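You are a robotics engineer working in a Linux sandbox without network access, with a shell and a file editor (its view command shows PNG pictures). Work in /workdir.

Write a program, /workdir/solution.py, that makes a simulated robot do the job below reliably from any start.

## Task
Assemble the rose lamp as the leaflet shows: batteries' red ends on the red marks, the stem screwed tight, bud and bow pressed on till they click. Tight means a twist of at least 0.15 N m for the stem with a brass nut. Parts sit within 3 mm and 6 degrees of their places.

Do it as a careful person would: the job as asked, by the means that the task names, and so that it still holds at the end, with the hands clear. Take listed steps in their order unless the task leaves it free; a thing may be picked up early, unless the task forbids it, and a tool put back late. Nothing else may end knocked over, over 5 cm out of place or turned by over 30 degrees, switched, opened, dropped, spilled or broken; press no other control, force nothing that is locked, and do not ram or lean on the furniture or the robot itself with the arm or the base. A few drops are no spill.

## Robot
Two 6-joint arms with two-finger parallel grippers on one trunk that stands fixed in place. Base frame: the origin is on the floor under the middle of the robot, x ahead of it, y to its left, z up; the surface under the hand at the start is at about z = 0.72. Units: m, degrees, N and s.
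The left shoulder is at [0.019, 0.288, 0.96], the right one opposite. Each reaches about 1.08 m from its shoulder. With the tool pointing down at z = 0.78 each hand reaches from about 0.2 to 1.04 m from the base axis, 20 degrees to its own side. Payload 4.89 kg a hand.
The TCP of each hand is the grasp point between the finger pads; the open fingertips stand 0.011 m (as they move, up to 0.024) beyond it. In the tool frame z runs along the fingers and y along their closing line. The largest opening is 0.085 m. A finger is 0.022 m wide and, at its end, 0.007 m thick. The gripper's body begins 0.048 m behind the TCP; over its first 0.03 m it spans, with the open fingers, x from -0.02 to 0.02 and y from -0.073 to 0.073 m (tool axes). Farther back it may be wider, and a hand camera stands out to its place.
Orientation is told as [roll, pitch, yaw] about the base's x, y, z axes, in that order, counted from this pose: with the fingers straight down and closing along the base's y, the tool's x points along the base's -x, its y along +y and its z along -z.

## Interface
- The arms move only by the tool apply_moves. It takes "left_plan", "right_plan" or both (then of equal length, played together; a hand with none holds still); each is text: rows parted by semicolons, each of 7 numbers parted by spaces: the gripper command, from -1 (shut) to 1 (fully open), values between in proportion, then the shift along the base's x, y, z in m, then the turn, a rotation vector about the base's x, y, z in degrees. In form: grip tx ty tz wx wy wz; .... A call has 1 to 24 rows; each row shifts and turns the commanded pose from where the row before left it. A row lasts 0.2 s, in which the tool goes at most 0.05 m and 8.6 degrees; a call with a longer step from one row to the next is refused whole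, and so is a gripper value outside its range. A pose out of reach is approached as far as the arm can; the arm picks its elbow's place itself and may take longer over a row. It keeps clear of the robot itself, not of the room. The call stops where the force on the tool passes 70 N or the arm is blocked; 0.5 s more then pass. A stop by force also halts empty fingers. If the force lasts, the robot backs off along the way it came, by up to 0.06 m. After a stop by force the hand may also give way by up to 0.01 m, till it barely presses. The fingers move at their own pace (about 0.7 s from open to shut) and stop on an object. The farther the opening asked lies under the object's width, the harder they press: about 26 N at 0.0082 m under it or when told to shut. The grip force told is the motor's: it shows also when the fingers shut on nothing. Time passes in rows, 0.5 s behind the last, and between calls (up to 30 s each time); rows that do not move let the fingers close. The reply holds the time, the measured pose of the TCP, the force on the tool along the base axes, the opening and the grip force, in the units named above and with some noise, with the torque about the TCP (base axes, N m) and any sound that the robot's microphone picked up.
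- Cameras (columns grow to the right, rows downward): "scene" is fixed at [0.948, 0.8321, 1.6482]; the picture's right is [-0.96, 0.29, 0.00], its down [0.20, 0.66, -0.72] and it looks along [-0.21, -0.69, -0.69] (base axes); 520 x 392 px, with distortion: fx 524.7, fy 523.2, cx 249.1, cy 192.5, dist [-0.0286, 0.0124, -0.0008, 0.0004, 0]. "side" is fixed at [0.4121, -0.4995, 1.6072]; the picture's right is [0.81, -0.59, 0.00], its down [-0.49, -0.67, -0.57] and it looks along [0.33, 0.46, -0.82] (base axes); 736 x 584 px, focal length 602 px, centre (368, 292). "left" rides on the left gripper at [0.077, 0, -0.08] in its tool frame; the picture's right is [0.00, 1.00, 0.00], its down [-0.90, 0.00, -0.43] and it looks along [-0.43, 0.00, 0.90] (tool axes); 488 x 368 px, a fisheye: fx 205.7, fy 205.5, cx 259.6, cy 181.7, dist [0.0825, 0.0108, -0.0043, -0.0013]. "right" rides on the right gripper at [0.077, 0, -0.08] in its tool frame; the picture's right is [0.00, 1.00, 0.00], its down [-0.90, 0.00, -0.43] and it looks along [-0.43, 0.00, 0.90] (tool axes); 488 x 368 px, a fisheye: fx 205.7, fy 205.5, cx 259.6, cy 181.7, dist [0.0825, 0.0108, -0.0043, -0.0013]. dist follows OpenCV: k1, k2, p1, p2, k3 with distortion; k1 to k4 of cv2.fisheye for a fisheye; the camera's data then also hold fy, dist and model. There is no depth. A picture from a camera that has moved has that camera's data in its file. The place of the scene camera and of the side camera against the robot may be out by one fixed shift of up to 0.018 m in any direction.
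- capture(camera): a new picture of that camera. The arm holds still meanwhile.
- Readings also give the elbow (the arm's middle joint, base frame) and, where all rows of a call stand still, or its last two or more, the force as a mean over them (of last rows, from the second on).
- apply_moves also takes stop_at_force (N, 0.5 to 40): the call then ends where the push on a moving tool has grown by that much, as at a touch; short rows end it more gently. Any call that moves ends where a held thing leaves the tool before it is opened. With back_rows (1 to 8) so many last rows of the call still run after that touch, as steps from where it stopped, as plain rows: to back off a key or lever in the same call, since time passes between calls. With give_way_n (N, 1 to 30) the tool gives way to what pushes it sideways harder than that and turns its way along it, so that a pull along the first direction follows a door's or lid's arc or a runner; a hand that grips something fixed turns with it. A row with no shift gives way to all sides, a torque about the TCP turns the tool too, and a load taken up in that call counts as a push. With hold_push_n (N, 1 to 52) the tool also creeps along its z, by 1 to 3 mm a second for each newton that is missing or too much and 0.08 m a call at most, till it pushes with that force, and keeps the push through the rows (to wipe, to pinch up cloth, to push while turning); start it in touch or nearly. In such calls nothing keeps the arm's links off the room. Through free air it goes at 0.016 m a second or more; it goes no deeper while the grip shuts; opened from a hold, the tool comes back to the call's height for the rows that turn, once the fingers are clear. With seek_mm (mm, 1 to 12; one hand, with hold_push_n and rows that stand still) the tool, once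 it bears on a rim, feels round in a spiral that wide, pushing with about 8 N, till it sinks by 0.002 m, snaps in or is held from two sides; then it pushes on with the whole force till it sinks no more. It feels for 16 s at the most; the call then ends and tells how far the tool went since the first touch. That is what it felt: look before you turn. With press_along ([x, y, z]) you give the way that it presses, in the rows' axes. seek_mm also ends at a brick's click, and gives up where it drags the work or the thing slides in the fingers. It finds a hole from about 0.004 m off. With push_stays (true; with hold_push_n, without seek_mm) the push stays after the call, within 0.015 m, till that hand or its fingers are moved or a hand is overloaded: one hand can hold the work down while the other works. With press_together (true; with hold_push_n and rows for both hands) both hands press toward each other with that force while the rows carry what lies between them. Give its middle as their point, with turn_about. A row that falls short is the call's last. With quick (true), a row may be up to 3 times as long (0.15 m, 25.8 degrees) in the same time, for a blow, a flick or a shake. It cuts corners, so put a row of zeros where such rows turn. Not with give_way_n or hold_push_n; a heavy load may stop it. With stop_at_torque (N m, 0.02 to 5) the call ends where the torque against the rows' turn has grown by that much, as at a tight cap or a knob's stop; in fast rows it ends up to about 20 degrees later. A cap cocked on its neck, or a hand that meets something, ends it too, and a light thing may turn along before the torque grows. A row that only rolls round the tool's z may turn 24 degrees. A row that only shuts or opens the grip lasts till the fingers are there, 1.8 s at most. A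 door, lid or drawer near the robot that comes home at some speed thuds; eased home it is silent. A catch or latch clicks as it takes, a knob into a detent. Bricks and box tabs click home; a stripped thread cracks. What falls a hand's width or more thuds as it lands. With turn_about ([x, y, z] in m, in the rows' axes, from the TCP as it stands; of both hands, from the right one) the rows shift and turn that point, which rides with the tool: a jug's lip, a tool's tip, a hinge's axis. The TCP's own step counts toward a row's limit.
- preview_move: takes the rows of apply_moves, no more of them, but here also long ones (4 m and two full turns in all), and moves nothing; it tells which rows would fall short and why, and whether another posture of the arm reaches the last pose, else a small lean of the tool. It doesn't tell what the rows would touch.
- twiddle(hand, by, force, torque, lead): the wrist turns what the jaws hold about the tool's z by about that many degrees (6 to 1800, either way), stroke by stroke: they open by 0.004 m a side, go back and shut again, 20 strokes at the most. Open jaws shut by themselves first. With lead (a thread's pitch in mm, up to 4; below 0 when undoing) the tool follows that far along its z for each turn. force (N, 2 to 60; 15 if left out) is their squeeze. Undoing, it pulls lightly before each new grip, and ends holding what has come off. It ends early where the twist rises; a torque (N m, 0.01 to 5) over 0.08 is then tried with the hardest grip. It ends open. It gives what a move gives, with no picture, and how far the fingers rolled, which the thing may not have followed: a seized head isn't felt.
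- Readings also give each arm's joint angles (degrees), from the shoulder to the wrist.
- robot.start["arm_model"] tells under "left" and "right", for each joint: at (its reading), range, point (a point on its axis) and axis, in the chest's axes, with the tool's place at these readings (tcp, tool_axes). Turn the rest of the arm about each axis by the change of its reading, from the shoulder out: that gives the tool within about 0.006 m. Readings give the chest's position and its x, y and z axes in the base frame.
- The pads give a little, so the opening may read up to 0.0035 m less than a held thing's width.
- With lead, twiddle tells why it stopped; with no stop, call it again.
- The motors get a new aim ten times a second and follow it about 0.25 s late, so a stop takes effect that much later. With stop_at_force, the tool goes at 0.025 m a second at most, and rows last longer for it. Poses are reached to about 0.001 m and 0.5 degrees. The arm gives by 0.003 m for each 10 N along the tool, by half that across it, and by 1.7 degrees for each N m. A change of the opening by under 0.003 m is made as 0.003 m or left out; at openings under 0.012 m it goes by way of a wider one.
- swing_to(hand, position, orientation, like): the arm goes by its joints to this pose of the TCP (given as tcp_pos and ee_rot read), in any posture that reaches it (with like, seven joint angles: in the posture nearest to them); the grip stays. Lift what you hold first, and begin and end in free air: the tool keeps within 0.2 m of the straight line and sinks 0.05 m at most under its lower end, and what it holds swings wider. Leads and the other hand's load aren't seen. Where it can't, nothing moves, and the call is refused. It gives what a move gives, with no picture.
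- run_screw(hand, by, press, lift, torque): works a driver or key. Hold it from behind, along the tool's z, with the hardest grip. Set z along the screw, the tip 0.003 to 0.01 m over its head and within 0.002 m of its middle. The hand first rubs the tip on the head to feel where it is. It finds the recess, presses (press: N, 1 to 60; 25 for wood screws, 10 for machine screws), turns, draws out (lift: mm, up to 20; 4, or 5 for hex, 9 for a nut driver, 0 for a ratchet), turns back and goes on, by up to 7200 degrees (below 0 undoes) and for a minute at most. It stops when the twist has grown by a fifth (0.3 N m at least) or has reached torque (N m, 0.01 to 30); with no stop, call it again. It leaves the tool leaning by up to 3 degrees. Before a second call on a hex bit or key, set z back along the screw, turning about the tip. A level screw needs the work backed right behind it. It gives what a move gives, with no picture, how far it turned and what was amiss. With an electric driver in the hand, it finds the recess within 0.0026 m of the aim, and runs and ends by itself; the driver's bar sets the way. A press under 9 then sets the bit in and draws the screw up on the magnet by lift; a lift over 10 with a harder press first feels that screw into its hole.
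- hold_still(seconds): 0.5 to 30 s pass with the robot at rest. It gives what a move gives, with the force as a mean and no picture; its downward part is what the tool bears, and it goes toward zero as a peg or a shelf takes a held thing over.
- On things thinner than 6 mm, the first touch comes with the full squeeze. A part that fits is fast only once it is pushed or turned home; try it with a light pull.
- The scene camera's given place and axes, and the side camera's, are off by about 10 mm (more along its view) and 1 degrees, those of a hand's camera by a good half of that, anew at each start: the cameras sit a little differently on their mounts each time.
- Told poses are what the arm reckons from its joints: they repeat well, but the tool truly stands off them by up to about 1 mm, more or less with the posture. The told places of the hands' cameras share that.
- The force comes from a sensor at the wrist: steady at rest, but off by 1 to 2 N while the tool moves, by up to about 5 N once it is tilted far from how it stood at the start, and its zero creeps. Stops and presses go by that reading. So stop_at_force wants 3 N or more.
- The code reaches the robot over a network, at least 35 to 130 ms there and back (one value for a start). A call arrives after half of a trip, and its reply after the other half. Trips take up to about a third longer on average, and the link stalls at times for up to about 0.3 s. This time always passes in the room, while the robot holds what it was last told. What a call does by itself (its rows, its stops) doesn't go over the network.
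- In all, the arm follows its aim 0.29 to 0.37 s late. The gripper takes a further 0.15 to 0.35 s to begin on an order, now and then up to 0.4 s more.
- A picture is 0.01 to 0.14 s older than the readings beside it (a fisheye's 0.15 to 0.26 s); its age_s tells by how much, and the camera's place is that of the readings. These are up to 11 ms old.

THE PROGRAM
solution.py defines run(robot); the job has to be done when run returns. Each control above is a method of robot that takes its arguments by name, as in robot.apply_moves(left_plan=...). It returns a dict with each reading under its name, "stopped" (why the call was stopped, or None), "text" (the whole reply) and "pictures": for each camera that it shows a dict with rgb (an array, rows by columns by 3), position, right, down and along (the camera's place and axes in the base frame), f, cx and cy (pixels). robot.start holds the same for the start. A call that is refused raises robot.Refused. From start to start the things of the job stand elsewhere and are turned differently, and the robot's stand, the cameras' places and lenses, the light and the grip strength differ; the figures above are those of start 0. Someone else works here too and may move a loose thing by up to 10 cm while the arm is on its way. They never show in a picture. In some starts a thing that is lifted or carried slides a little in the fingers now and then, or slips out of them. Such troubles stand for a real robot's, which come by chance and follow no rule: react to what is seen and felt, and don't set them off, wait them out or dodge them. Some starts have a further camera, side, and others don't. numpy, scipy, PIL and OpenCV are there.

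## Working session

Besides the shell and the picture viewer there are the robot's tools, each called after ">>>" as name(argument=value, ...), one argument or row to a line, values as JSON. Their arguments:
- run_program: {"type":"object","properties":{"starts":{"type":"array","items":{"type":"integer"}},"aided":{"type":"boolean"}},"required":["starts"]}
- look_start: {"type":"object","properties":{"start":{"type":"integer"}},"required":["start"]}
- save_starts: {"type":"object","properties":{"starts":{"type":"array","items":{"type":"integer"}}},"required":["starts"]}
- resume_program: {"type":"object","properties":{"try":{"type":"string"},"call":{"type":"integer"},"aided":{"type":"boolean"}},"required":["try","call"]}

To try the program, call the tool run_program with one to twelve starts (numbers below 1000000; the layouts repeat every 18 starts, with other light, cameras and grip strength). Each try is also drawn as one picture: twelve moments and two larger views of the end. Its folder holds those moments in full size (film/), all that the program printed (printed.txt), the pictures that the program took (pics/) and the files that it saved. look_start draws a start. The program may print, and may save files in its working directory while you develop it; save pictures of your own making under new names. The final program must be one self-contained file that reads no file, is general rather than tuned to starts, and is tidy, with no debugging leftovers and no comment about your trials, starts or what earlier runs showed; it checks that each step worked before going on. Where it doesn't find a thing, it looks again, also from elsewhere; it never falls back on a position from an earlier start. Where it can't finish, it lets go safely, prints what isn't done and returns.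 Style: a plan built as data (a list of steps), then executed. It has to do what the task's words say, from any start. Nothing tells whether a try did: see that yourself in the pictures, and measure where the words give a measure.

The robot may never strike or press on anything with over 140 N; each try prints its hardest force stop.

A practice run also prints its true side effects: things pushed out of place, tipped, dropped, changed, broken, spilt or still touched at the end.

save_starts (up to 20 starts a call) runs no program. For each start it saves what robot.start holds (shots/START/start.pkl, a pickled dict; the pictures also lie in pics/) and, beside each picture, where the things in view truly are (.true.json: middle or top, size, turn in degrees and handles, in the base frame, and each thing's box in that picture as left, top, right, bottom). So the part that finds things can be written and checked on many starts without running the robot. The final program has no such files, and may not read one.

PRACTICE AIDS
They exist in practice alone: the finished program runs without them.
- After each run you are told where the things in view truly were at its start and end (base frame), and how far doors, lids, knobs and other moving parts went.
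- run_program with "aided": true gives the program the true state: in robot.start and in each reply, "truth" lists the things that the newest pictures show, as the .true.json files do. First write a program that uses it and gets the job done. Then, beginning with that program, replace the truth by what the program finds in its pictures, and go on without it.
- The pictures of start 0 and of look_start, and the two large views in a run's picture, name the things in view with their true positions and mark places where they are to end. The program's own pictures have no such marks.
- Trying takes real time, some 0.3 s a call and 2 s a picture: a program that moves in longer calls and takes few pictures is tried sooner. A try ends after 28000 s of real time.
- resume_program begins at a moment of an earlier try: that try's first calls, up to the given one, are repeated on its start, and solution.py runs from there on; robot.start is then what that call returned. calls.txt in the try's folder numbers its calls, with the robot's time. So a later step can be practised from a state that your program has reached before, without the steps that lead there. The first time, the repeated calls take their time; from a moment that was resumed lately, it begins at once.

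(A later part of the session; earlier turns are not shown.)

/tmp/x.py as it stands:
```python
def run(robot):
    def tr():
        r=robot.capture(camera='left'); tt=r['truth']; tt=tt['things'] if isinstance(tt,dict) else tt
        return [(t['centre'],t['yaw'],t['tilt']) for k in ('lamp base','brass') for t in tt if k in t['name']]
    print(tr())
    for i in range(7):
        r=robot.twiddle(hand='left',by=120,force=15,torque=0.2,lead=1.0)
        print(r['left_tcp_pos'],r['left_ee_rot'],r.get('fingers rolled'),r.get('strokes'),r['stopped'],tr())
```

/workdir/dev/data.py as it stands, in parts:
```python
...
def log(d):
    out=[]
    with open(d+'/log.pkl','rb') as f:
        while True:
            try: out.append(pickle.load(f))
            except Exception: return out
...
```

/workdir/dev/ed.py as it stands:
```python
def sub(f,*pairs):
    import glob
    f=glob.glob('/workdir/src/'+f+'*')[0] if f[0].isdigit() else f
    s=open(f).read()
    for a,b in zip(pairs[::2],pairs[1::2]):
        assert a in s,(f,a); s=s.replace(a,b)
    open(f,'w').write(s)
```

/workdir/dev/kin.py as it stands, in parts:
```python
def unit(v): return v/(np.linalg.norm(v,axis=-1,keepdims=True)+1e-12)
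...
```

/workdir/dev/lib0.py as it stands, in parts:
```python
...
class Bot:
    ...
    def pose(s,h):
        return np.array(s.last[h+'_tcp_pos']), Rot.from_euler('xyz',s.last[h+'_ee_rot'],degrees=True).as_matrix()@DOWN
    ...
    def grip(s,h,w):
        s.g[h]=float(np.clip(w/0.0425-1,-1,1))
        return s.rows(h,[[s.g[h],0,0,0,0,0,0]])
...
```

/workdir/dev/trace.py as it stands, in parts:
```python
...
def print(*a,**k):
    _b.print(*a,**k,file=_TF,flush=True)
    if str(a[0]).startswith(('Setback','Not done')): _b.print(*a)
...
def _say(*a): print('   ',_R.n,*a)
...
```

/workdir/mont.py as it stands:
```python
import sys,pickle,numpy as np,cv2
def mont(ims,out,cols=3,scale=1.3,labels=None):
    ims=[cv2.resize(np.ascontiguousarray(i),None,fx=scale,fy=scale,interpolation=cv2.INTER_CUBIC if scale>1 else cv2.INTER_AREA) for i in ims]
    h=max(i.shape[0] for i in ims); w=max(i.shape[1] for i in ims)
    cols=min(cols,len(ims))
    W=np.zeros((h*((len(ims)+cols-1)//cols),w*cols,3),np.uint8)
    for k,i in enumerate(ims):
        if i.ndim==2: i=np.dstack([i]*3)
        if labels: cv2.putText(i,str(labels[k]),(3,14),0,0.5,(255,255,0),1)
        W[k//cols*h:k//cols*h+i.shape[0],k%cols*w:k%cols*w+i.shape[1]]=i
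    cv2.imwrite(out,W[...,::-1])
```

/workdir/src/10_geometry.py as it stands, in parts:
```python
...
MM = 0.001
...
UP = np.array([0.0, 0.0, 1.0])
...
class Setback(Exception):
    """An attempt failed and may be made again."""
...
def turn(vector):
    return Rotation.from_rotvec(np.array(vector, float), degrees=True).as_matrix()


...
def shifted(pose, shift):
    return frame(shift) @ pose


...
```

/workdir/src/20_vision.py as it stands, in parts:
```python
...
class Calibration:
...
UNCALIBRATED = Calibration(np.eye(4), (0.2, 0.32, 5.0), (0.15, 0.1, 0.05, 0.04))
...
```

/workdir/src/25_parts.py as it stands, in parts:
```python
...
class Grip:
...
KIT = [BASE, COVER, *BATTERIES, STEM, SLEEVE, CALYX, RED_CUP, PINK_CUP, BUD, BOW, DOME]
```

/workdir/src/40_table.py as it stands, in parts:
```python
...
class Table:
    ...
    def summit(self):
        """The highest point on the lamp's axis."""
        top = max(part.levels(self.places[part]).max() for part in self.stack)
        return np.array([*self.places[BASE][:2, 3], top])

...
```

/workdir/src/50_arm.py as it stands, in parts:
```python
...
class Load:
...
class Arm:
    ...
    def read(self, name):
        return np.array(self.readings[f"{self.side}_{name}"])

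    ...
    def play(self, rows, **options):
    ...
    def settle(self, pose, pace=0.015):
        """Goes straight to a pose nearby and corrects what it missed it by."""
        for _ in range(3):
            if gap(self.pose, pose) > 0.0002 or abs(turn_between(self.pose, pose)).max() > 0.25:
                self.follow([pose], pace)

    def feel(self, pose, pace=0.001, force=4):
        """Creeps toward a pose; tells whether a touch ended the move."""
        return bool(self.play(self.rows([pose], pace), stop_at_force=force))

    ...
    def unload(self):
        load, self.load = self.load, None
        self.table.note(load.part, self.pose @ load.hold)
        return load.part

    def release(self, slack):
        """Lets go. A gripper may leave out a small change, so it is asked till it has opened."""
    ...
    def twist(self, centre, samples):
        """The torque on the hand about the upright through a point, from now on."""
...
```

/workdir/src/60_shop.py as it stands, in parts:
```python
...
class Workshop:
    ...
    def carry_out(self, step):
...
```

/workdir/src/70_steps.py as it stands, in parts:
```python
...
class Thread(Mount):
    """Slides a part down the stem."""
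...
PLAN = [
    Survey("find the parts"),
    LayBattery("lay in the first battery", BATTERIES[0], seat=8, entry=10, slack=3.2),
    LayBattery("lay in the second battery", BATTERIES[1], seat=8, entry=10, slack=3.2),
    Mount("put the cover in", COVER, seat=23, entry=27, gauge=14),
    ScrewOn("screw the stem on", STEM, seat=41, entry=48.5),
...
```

```bash
cd /workdir; grep -il "resume\|base64\|b85" dev/* *.py runs/*/solution.py | head; cat dev/calls.py dev/events.py dev/ed.py; cat dev/data.py | head -40; for f in runs/040*/trace.txt runs/045_start36/trace.txt; do echo $f; grep -o "^\[8:.*\]" $f | sed 's/\[2://g; s/\]/ /g' | tail -2; done
```

```text
from lab import *
L=log('runs/'+sys.argv[1]); h=sys.argv[2]; key=sys.argv[5] if len(sys.argv)>5 else None
for i in range(int(sys.argv[3]),int(sys.argv[4])+1):
    name,k,r,tag=L[i]
    if name=='capture': continue
    tt=r.get('truth') or []; tt=tt['things'] if isinstance(tt,dict) else tt
    print(i,name[:2],tag.split('/')[-1][:5],*r[h+'_tcp_pos'],'|',*np.round(r[h+'_ee_rot']).astype(int),'F',*r[h+'_ft_force'],'o',r[h+'_opening'],r[h+'_finger_force'],*[f"{t['centre']} y{t['yaw']:.0f} t{t['tilt']}" for t in tt if key and key in t['name']])
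from lab import *
for d in sorted(sum((glob.glob('runs/'+a+'*') for a in sys.argv[1:]),[])):
    last={}; out=[]; R={}
    for i,(name,k,r,tag) in enumerate(log(d)):
        if name!='capture': R=r
        tt=r.get('truth') or []; tt=tt['things'] if isinstance(tt,dict) else tt
        tt=[t for t in tt if not any(w in t['name'] for w in ('post','posy','card','leaflet','shirt','crown','panel'))]
        for t in tt:
            c=np.array(t['centre']); old=last.setdefault(t['name'],[])
            if old:
                j,o=min(old,key=lambda x:np.linalg.norm(x[1]-c)); dist=lambda p:min(np.linalg.norm(np.array(R[h+'_tcp_pos'])-p) for h in ('left','right'))
                if np.linalg.norm(o-c)>0.02 and len(old)<=1+('batt' in t['name']) and dist(c)>0.045 and abs(o[2]-c[2])<0.002 and i>0 and 'dome' not in t['name']*(tag.endswith('take') and max(R['left_finger_force'],R['right_finger_force'])>5): out.append(f"{t['name'][-9:]}@{i} {tag.split('/')[-1]} d={dist(o):.2f}>{dist(c):.2f} by {np.linalg.norm(o-c):.2f};")
                if np.linalg.norm(o-c)>0.02: old.append((i,c))
            else: old.append((i,c))
    print(d[5:],*out)
def sub(f,*pairs):
    import glob
    f=glob.glob('/workdir/src/'+f+'*')[0] if f[0].isdigit() else f
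    s=open(f).read()
    for a,b in zip(pairs[::2],pairs[1::2]):
        assert a in s,(f,a); s=s.replace(a,b)
    open(f,'w').write(s)
import pickle,glob,sys,numpy as np
sys.path[:0]=['/workdir','/workdir/dev']
from mont import mont
np.set_printoptions(precision=3,suppress=True,linewidth=170)
def log(d):
    out=[]
    with open(d+'/log.pkl','rb') as f:
        while True:
            try: out.append(pickle.load(f))
            except Exception: return out
def shots(d):
    last={}; S=[]
    for i,(name,k,r,tag) in enumerate(log(d)):
        if name=='capture':
            tt=r.get('truth') or []; tt=tt['things'] if isinstance(tt,dict) else tt
            S.append(dict(n=i,cam=k['camera'],pic=r['pictures'][k['camera']],read=dict(last),tag=tag,truth=tt))
        else: last.update({a:b for a,b in r.items() if a.startswith(('left_','right_'))})
    return S
runs/040_start1/trace.txt
[8:-0.00 0.15 0.17 0.13 0.09 0.04 0.03 -0.01 0.09 0.14 0.22 0.18 0.21 0.18 0.22 
[8:-0.01 0.18 0.27 0.19     444 sight cover [ 0.7834 -0.0298  0.7525  tilt 0 | err [ 0.4 -0.8  0.5  true tilt 0 cam [0.   0.   0.27 
runs/040_start11/trace.txt
[8:-0.04 -0.01 -0.03 -0.02 -0.01 0.01 0.09 0.12 0.17 0.21 0.23     425 sight cover [ 0.8771 -0.1028  0.752   tilt 0 | err [-0.9 -0.8  0.   true tilt 0 cam [-0.    0.    0.28 
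runs/040_start12/trace.txt
[8:0.01 0.05 0.03 0.03 0.01 0.03 0.06 0.09 0.11 0.12 0.14 0.12 0.15 0.18 0.21 0.24 0.28     439 sight cover [ 0.8019 -0.1903  0.7514  tilt 0 | err [-0.1 -0.3 -0.6  true tilt 0 cam [-0.    0.    0.28 
runs/040_start13/trace.txt
[8:0.03 0.06 0.05 0.08 0.07 0.07 0.07 0.10 0.16 0.19 0.21 0.15 0.23 0.25 0.31     443 sight cover [ 0.7837 -0.1141  0.7514  tilt 0 | err [-0.3  0.9 -0.6  true tilt 0 cam [-0.01  0.    0.28 
runs/040_start16/trace.txt
runs/040_start17/trace.txt
[8:0.02 0.06 0.08 0.05 0.06 0.02 0.05 0.12 0.13 0.21 0.20 0.26 0.27     399 sight cover [ 0.7565 -0.1549  0.7517  tilt 0 | err [-0.5  0.1 -0.3  true tilt 0 cam [0.   0.   0.27 
runs/040_start2/trace.txt
[8:0.00 0.02 0.03 0.04 0.05 0.04 0.07 0.07 -0.00 0.17 0.18 0.21 0.23 0.32     433 sight cover [ 0.8163 -0.0851  0.7518  tilt 0 | err [-0.7  0.9 -0.2  true tilt 0 cam [-0.01  0.    0.28 
runs/040_start5/trace.txt
[8:0.00 0.00 -0.03 0.03 0.03 0.05 0.11 0.15 0.22 0.24 0.28     464 sight cover [ 0.7638 -0.0276  0.7512  tilt 0 | err [-0.2  0.4 -0.8  true tilt 0 cam [ 0.01 -0.    0.27 
runs/040_start6/trace.txt
[8:-0.02 0.10 0.16 0.18 0.23     390 sight cover [0.7503 0.0018 0.7515  tilt 0 | err [-0.7  0.8 -0.5  true tilt 0 cam [-0.    0.    0.28 
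runs/040_start9/trace.txt
[8:0.02 0.16 0.20 0.22 0.28     429 sight cover [ 0.7688 -0.2106  0.7513  tilt 0 | err [-0.2 -0.6 -0.7  true tilt 0 cam [ 0.   -0.    0.27 
runs/045_start36/trace.txt
[8:0.00 0.01 0.01 0.04 -0.01 -0.01 0.00 0.03 0.09 0.13 0.13 0.08 0.13     464 sight cover [ 0.7396 -0.1353  0.7508  tilt 0 | err [-0.4 -0.3 -1.2  true tilt 0 cam [-0.    0.    0.28 
[8:0.04 0.16 0.11 0.08 0.05 0.10 0.13 0.19 0.18 0.26 0.25 0.27     508 sight cover [ 0.7403 -0.1363  0.7508  tilt 0 | err [-0.7 -0.3 -1.2  true tilt 0 cam [-0.    0.01  0.28 
```

```bash
cd /workdir; cat > dev/mkres.py <<'E'
import pickle,sys,zlib,base64,numpy as np
st=pickle.load(open(f'runs/{sys.argv[1]}/state{sys.argv[2]}.pkl','rb'))
plain=dict(places={k:v.tolist() for k,v in st['places'].items()},lamp=st['lamp'],fixtures=np.round(st['fixtures'].astype(float),5).tolist(),top=st['top'].tolist(),corr=[c.tolist() for c in st['corr']])
blob=base64.b85encode(zlib.compress(pickle.dumps(plain))).decode()
open('dev/res.py','w').write(f'''
import zlib as _z, base64 as _b64
def _shop(robot):
    st=_pickle.loads(_z.decompress(_b64.b85decode({blob!r})))
    shop=Workshop(robot); T=shop.table; N={{p.name:p for p in KIT}}
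    T.places={{N[n]:np.array(v) for n,v in st['places'].items()}}; T.lamp=[N[n] for n in st['lamp']]; T.fixtures=np.array(st['fixtures']); T.top=np.array(st['top'])
    for a,c in zip(shop.arms,st['corr']): a.calibration=Calibration(np.array(c),UNCALIBRATED.wood,UNCALIBRATED.doubts); a.grip=a.opening
    return shop
def _run(robot):
    shop=_shop(robot)
    for step in PLAN[{int(sys.argv[2])+1}:_UPTO]:
        if not shop.carry_out(step): break
        print("Done: "+step.words)
_UPTO=None
''')
print('call',st['n'])
E
./py dev/mkres.py 045_start39 4; echo '_UPTO=6' > dev/x.py; ./mk dev/res.py dev/x.py; head -3 runs/045_start39/calls.txt
```

```text
call 382
1 4.2 s apply_moves
2 7.9 s apply_moves
3 8.9 s apply_moves
```

>>> resume_program(
  try="045_start39",
  call=382,
  aided=true,
)

```text
start 39: the program ran to its end; ended at 1156 s after 97 calls; force stops 0; side effects: none; picture: runs/046_start39/film.png
truly, at the start (base frame, m): round lamp base middle [0.82, -0.01, 0.745], turned -109.0 degrees; white battery with a red end middle [0.711, -0.162, 0.727], turned 75.0 degrees; white battery with a red end middle [0.779, -0.146, 0.727], turned -129.0 degrees; moss green cover middle [0.944, -0.27, 0.729], turned -9.0 degrees; sleeve with two leaves middle [0.647, 0.045, 0.737], turned -81.0 degrees; pale green calyx middle [0.664, 0.162, 0.728], turned -175.0 degrees; wide red petal cup middle [0.774, 0.164, 0.747], turned 100.0 degrees; narrow pink petal cup middle [0.879, 0.178, 0.739], turned -43.0 degrees; clear dome middle [0.729, -0.273, 0.813], turned -87.0 degrees; stem with a brass nut middle [0.664, 0.285, 0.728], turned 156.0 degrees; cream light bud middle [0.868, 0.35, 0.729], turned 166.0 degrees; purple rosette bow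 middle [0.631, -0.144, 0.732], turned 159.0 degrees; gold grooved post middle [0.785, 0.355, 0.812], turned -180.0 degrees; yellow posy middle [0.73, 0.355, 0.754], turned -90.0 degrees; white name card middle [0.67, 0.395, 0.745], turned -90.0 degrees; gold grooved post middle [0.785, 0.435, 0.812], turned -180.0 degrees
truly, at the end (base frame, m): round lamp base middle [0.82, -0.007, 0.745], turned -118.0 degrees; white battery with a red end middle [0.844, -0.02, 0.735], turned 62.0 degrees; white battery with a red end middle [0.795, 0.006, 0.735], turned -118.0 degrees; moss green cover middle [0.819, -0.007, 0.752], turned -50.0 degrees; sleeve with two leaves middle [0.647, 0.045, 0.737], turned -81.0 degrees; pale green calyx middle [0.664, 0.162, 0.728], turned -175.0 degrees; wide red petal cup middle [0.774, 0.164, 0.747], turned 100.0 degrees; narrow pink petal cup middle [0.879, 0.178, 0.739], turned -43.0 degrees; clear dome middle [0.729, -0.273, 0.813], turned -87.0 degrees; stem with a brass nut middle [0.82, -0.007, 0.803], turned -80.0 degrees; cream light bud middle [0.868, 0.35, 0.729], turned 166.0 degrees; purple rosette bow middle [0.631, -0.144, 0.732], turned 159.0 degrees; rose lamp leaflet middle [1.024, 0.048, 0.853], turned -89.0 degrees; pink flower crown middle [0.67, 0.6, 0.751], turned -90.0 degrees; white name card middle [0.67, 0.395, 0.745], turned -90.0 degrees; gold grooved post middle [0.785, 0.355, 0.812], turned -180.0 degrees
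```

```bash
cd /workdir; ls -la runs/046_start39; cat runs/046_start39/trace.txt | cut -c1-250; cat > dev/tw.py <<'E'
from lab import *
L=log('runs/'+sys.argv[1]); h=sys.argv[2]
Y={}
for i,(name,k,r,tag) in enumerate(L):
    tt=r.get('truth') or []; tt=tt['things'] if isinstance(tt,dict) else tt
    for t in tt:
        for key in ('lamp base','brass','cover'):
            if key in t['name']: Y[key]=(t['yaw'],np.array(t['centre']))
    if name=='capture' or 'brass' not in Y: continue
    p=np.array(r[h+'_tcp_pos'])
    if p[2]>0.80: continue
    F=np.array(r[h+'_ft_force']); M=np.array(r[h+'_moment']); tw=(M+np.cross(p-Y['brass'][1],F))[2]
    print(i,name[:2],'z %.4f yaw %.1f'%(p[2],r[h+'_ee_rot'][2]),'F',F,'tw %.2f'%tw,'o',r[h+'_opening'],r[h+'_finger_force'],*[Y[k][0] for k in Y])
E
./py dev/tw.py 046_start39 right
```

```text
total 4188
drwxr-xr-x   4 agent agent    4096 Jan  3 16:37 .
drwxr-xr-x 113 agent agent    4096 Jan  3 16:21 ..
-rw-r--r--   1 agent agent   11055 Jan  1  1970 calls.txt
drwxr-xr-x   2 agent agent    4096 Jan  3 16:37 film
-rw-r--r--   1 agent agent 1566720 Jan  1  1970 film.png
-rw-r--r--   1 agent agent 2033251 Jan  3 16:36 log.pkl
drwxr-xr-x   2 agent agent    4096 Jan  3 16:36 pics
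-rw-r--r--   1 agent agent       0 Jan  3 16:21 printed.txt
-rw-r--r--   1 agent agent   96670 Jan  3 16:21 solution.py
-rw-r--r--   1 agent agent  552707 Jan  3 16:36 state5.pkl
-rw-r--r--   1 agent agent     784 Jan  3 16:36 trace.txt
    3 sight cover [ 0.818  -0.0074  0.751 ] tilt 0 | err [-2.   1.6 -1. ] true tilt 0 cam [-0.   -0.    0.27] a 0.70
    10 feel False [-0.1 -0.2 -0.6] [ 0.4  0.4 -1.1]
[8:-0.00][2:0.01][2:0.01][2:0.00][2:-0.04][2:-0.00][2:0.01][2:0.06][2:0.12][2:0.14][2:0.18][2:0.20][2:0.19]    49 sight cover [ 0.8177 -0.0063  0.751 ] tilt 0 | err [-2.3  1.7 -1. ] true tilt 0 cam [-0.   -0.    0.27] a 0.66
    56 feel False [ 0.1 -0.  -0.5] [ 0.8  0.5 -1.3]
[8:-0.00][2:0.13][2:0.10][2:0.10][2:0.02][2:0.01][2:0.10][2:0.20][2:0.21][2:0.22]    89 sight cover [ 0.8177 -0.0053  0.751 ] tilt 0 | err [-1.3  1.7 -1. ] true tilt 0 cam [-0.   -0.    0.27] a 0.70
    96 feel True [ 0.3 -0.2  5.3] [-0.3  0.1  0.8]
    97 secure True excess -1.7
    97 == t 1155.8 real 171 cpu 2
Done: tighten the stem
10 ap z 0.7886 yaw 15.0 F [ 0.4  0.4 -1.1] tw -0.00 o 0.034 0.1 -115.0 -47.0 -43.0
11 ho z 0.7886 yaw 15.0 F [ 0.1  0.  -1.1] tw -0.00 o 0.034 0.0 -115.0 -47.0 -43.0
12 ho z 0.7886 yaw 15.0 F [ 0.6  0.5 -0.7] tw -0.00 o 0.034 0.0 -115.0 -47.0 -43.0
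13 ho z 0.7886 yaw 15.0 F [ 0.8  0.6 -0.8] tw -0.00 o 0.034 0.1 -115.0 -47.0 -43.0
14 ho z 0.7886 yaw 15.0 F [ 0.2  0.6 -1. ] tw -0.02 o 0.034 0.1 -115.0 -47.0 -43.0
15 ho z 0.7886 yaw 15.0 F [ 0.6  0.3 -1.1] tw -0.00 o 0.034 0.1 -115.0 -47.0 -43.0
16 ho z 0.7886 yaw 15.0 F [ 0.5  0.4 -1. ] tw -0.00 o 0.034 0.0 -115.0 -47.0 -43.0
17 ho z 0.7886 yaw 15.0 F [ 0.3  0.2 -0.4] tw 0.01 o 0.034 0.0 -115.0 -47.0 -43.0
18 ap z 0.7888 yaw 15.0 F [ 0.6  0.3 -1.3] tw -0.02 o 0.026 30.5 -115.0 -47.0 -43.0
19 ap z 0.7887 yaw 15.0 F [-1.9 -1.   7.4] tw -0.03 o 0.026 31.1 -115.0 -47.0 -43.0
20 ap z 0.7887 yaw 12.0 F [-1.4 -0.1  7.7] tw -0.00 o 0.026 30.5 -115.0 -47.0 -46.0
21 ho z 0.7887 yaw 12.0 F [-1.7 -0.6  7.6] tw 0.03 o 0.026 30.4 -115.0 -47.0 -46.0
22 ap z 0.7887 yaw 9.2 F [-1.4 -0.1  7.7] tw 0.02 o 0.026 31.0 -115.0 -47.0 -49.0
23 ho z 0.7887 yaw 9.2 F [-1.9 -0.4  7.3] tw 0.01 o 0.026 30.6 -115.0 -47.0 -49.0
24 ap z 0.7886 yaw 6.2 F [-1.6  0.2  7.6] tw -0.00 o 0.026 30.7 -115.0 -47.0 -52.0
25 ho z 0.7886 yaw 6.1 F [-1.7  0.   7.5] tw 0.01 o 0.026 30.3 -115.0 -47.0 -52.0
26 ap z 0.7886 yaw 2.9 F [-2.2  0.2  7. ] tw -0.05 o 0.026 30.8 -115.0 -47.0 -55.0
27 ho z 0.7886 yaw 2.9 F [-2.  -0.2  6.7] tw -0.02 o 0.026 30.5 -115.0 -47.0 -55.0
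28 ap z 0.7886 yaw 0.2 F [-2.5 -0.4  6.8] tw 0.00 o 0.026 30.8 -115.0 -47.0 -58.0
29 ho z 0.7886 yaw 0.1 F [-1.8 -0.2  7.1] tw -0.01 o 0.026 30.8 -115.0 -47.0 -58.0
30 ap z 0.7884 yaw -2.7 F [-1.9 -0.3  8. ] tw 0.01 o 0.026 30.7 -115.0 -47.0 -61.0
31 ho z 0.7884 yaw -2.7 F [-1.6 -0.1  7.7] tw 0.01 o 0.026 30.8 -115.0 -47.0 -61.0
32 ap z 0.7884 yaw -5.8 F [-1.4 -1.   7.7] tw 0.06 o 0.026 31.1 -115.0 -47.0 -64.0
33 ho z 0.7884 yaw -5.9 F [-1.7 -1.4  7.8] tw 0.07 o 0.026 31.2 -115.0 -47.0 -65.0
34 ap z 0.7882 yaw -8.7 F [ 0.8 -0.4  7.4] tw 0.13 o 0.026 30.8 -115.0 -47.0 -67.0
35 ho z 0.7882 yaw -8.8 F [ 1.5 -0.5  7.3] tw 0.10 o 0.026 30.6 -115.0 -47.0 -67.0
36 ap z 0.7881 yaw -11.5 F [ 1.8 -0.4  7.5] tw 0.18 o 0.026 30.2 -115.0 -47.0 -70.0
37 ho z 0.7881 yaw -11.6 F [ 1.8 -0.1  7.6] tw 0.10 o 0.026 31.0 -115.0 -47.0 -70.0
38 ap z 0.7881 yaw -14.7 F [1.  0.3 7.5] tw 0.22 o 0.026 30.6 -115.0 -47.0 -73.0
39 ho z 0.7881 yaw -14.8 F [0.6 0.6 7.5] tw 0.15 o 0.026 31.0 -115.0 -47.0 -73.0
40 ap z 0.7881 yaw -17.3 F [1.5 0.3 6.9] tw 0.23 o 0.026 31.0 -116.0 -47.0 -75.0
41 ho z 0.7881 yaw -17.4 F [1.3 0.9 6.4] tw 0.16 o 0.0256 31.3 -116.0 -47.0 -75.0
42 ap z 0.7879 yaw -20.6 F [1.2 1.1 5.4] tw 0.23 o 0.0256 30.5 -116.0 -47.0 -75.0
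43 ho z 0.7879 yaw -20.7 F [1.2 1.5 5.7] tw 0.14 o 0.0256 30.7 -116.0 -48.0 -75.0
44 ap z 0.7879 yaw -20.7 F [ 0.3  0.9 -0.6] tw -0.05 o 0.0348 0.0 -116.0 -48.0 -75.0
56 ap z 0.7887 yaw 14.8 F [ 0.8  0.5 -1.3] tw -0.01 o 0.0348 0.1 -116.0 -48.0 -75.0
57 ho z 0.7887 yaw 14.8 F [ 0.7  0.5 -1.2] tw -0.00 o 0.0348 0.0 -116.0 -48.0 -75.0
58 ho z 0.7887 yaw 14.8 F [ 0.8  0.4 -1.4] tw -0.00 o 0.0348 0.0 -116.0 -48.0 -75.0
59 ho z 0.7887 yaw 14.8 F [ 0.8  0.2 -1.2] tw 0.01 o 0.0348 0.2 -116.0 -48.0 -75.0
60 ho z 0.7887 yaw 14.8 F [ 0.7  0.5 -1.2] tw -0.01 o 0.0348 0.0 -116.0 -48.0 -75.0
61 ho z 0.7887 yaw 14.8 F [ 0.9  0.3 -0.8] tw -0.00 o 0.0348 0.0 -116.0 -48.0 -75.0
62 ho z 0.7887 yaw 14.8 F [ 0.8  0.  -1.3] tw -0.00 o 0.0348 0.1 -116.0 -48.0 -75.0
63 ho z 0.7887 yaw 14.8 F [ 0.9  0.4 -1.3] tw -0.00 o 0.0348 0.0 -116.0 -48.0 -75.0
64 ap z 0.7889 yaw 14.8 F [ 1.3 -0.5 -0.9] tw -0.03 o 0.026 31.1 -116.0 -48.0 -75.0
65 ap z 0.7888 yaw 14.8 F [-1.4 -1.3  7.5] tw -0.02 o 0.026 30.7 -116.0 -48.0 -75.0
66 ap z 0.7886 yaw 12.1 F [-1.4 -0.8  7.4] tw 0.15 o 0.026 30.7 -116.0 -48.0 -75.0
67 ho z 0.7886 yaw 12.0 F [-1.6 -0.8  7.4] tw 0.10 o 0.026 30.8 -116.0 -48.0 -75.0
68 ap z 0.7884 yaw 9.2 F [-2.2 -0.9  6.9] tw 0.12 o 0.026 30.3 -116.0 -48.0 -75.0
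69 ho z 0.7884 yaw 9.1 F [-1.8 -1.2  6.4] tw 0.09 o 0.026 30.5 -116.0 -48.0 -76.0
70 ap z 0.7883 yaw 6.2 F [0.2 0.  6.3] tw 0.11 o 0.0256 30.7 -116.0 -48.0 -76.0
71 ho z 0.7883 yaw 6.1 F [ 0.  -0.1  6.2] tw 0.09 o 0.0256 30.7 -116.0 -48.0 -76.0
72 ap z 0.7881 yaw 3.0 F [0.5 0.1 6. ] tw 0.05 o 0.0256 31.3 -116.0 -48.0 -76.0
73 ho z 0.7881 yaw 3.0 F [0.1 0.5 6.7] tw -0.00 o 0.0256 30.6 -116.0 -48.0 -76.0
74 ap z 0.7879 yaw 0.0 F [1.8 2.9 5.7] tw 0.01 o 0.0252 31.0 -116.0 -48.0 -76.0
75 ho z 0.7879 yaw 0.0 F [1.2 2.9 5.8] tw 0.00 o 0.0252 30.5 -116.0 -48.0 -76.0
76 ap z 0.7874 yaw -3.0 F [1.3 2.1 5.4] tw 0.12 o 0.0252 30.8 -116.0 -48.0 -76.0
77 ho z 0.7874 yaw -3.2 F [1.1 2.4 5.8] tw 0.06 o 0.0252 31.3 -116.0 -48.0 -76.0
78 ap z 0.7873 yaw -5.7 F [0.8 1.4 5.7] tw 0.23 o 0.0252 31.1 -116.0 -48.0 -76.0
79 ho z 0.7873 yaw -5.8 F [0.9 1.9 5.1] tw 0.16 o 0.0252 31.2 -116.0 -48.0 -76.0
80 ap z 0.7871 yaw -8.5 F [1.1 1.9 6.4] tw 0.24 o 0.0256 31.0 -116.0 -48.0 -77.0
81 ho z 0.7871 yaw -8.7 F [1.  1.8 5.9] tw 0.17 o 0.0256 30.8 -116.0 -48.0 -77.0
82 ap z 0.7870 yaw -11.6 F [1.2 0.2 5.7] tw 0.26 o 0.0256 31.0 -118.0 -50.0 -79.0
83 ho z 0.7870 yaw -11.8 F [1.1 0.3 5.5] tw 0.19 o 0.0256 30.9 -118.0 -50.0 -80.0
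84 ap z 0.7869 yaw -11.8 F [ 0.5  0.5 -0.6] tw -0.04 o 0.034 0.1 -118.0 -50.0 -80.0
```

```bash
cd /workdir; grep -n "grip.width\|Load(" src/*.py | cut -c1-150; ./py - <<'E'
from ed import sub
sub('70','''    torque = 0.21           # N m
''','''    torque = 0.15           # N m
    doubt = 0.09            # N m by which a single reading must exceed it
''',
'''        """Gives the nut up to a tenth of a turn; tells whether it is tight."""''','''        """Gives the nut up to an eighth of a turn; tells whether it is tight."""''',
'''        twists = np.zeros(2)
        for _ in range(12):
            arm.play([[0, 0, 0, 0, 0, -1.5]] * 2, turn_about=(nut - arm.pose[:3, 3]).tolist())
            twists = np.r_[twists, arm.twist(nut, 2) - zero]
            if twists[-3:].mean() > self.torque:
                return True
            if (twists > self.torque / 2).sum() > 6:
                raise Setback("the base turns along with the nut")
        return False
''','''        """The pads creep under load, so the twist is read right after each little turn."""
        excesses = np.full(8, -self.torque)
        for _ in range(15):
            arm.play([[0, 0, 0, 0, 0, -1.5]] * 2, turn_about=(nut - arm.pose[:3, 3]).tolist())
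            excesses = np.r_[excesses, arm.twist(nut, 1) - zero - self.torque]
            if any(excesses[-count:].mean() > self.doubt / count ** 0.5 for count in range(3, 9)):
                return True
            if (excesses > -0.03).sum() > 8:
                raise Setback("the base turns along with the nut")
        return False
''',
'''            if not arm.feel(shifted(goal, -UP * 0.009)):
                raise Setback(f"the lamp is not under the {self.part.name}")
''','''            if not arm.feel(shifted(goal, -UP * 0.009)):
                raise Setback(f"the lamp is not under the {self.part.name}")
            if (arm.pose @ arm.load.hold)[2, 3] > arm.table.summit[2] + 0.005:
                raise Setback(f"the {self.part.name} touches too early")
''')
sub('50','''    lean: float             # the tilt at which it can be set down

''','''    lean: float             # the tilt at which it can be set down
    width: float            # the opening at which it is held

''',
'''        if self.load and "left the tool" in str(stopped):
            self.readings = self.robot.hold_still(seconds=2)
        if self.load and self.opening < 0.6 * self.load.part.grip.width * MM:
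            raise Setback(f"the {self.unload().name} slipped out of the fingers")
        return stopped
''','''        if self.load and ("left the tool" in str(stopped) or self.opening < 0.6 * self.load.width):
            raise Setback(self.after_slip())
        return stopped

    def after_slip(self):
        """Lets the fingers shut on whatever is left between them; tells what has happened."""
        self.readings, load = self.robot.hold_still(seconds=2), self.load
        if self.opening < 0.002:
            self.release(0.008)
            return f"the {load.part.name} slipped out of the fingers"
        load.width = self.opening
        return f"the {load.part.name} has turned in the fingers"
''')
sub('60','''[pose, seen], grasp.lean)''','''[pose, seen], grasp.lean, arm.opening)''',
'''Load(part, hold, hold, 0)''','''Load(part, hold, hold, 0, taker.opening)''')
sub('25','''Grip(45.9, (2.5,), (1.5,), 72, bites=(15,), offset=7.4''','''Grip(45.9, (1.5,), (1.5,), 72, bites=(17,), offset=7.4''')
E
grep -n "feel True" runs/04[05]*/trace.txt | wc -l
```

```text
src/50_arm.py:51:        if self.load and self.opening < 0.6 * self.load.part.grip.width * MM:
src/50_arm.py:111:        width = max(self.opening, self.unload().grip.width * MM)
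src/60_shop.py:41:            tool = pose @ stance @ pinch(grip.width, height, pitch, bite)
src/60_shop.py:46:                yield tool, grip.width * MM, slant, lean, true, cost
src/60_shop.py:237:        arm.load = Load(part, *np.linalg.inv(arm.pose) @ [pose, seen], grasp.lean)
src/60_shop.py:270:        width, taken = part.grip.width * MM, pinch(part.grip.width, part.grip.tips[-1])
src/60_shop.py:285:        taker.load = Load(part, hold, hold, 0)
src/70_steps.py:54:        poses, width = self.seats(table) @ np.linalg.inv(hold), self.part.grip.width * MM
640
```

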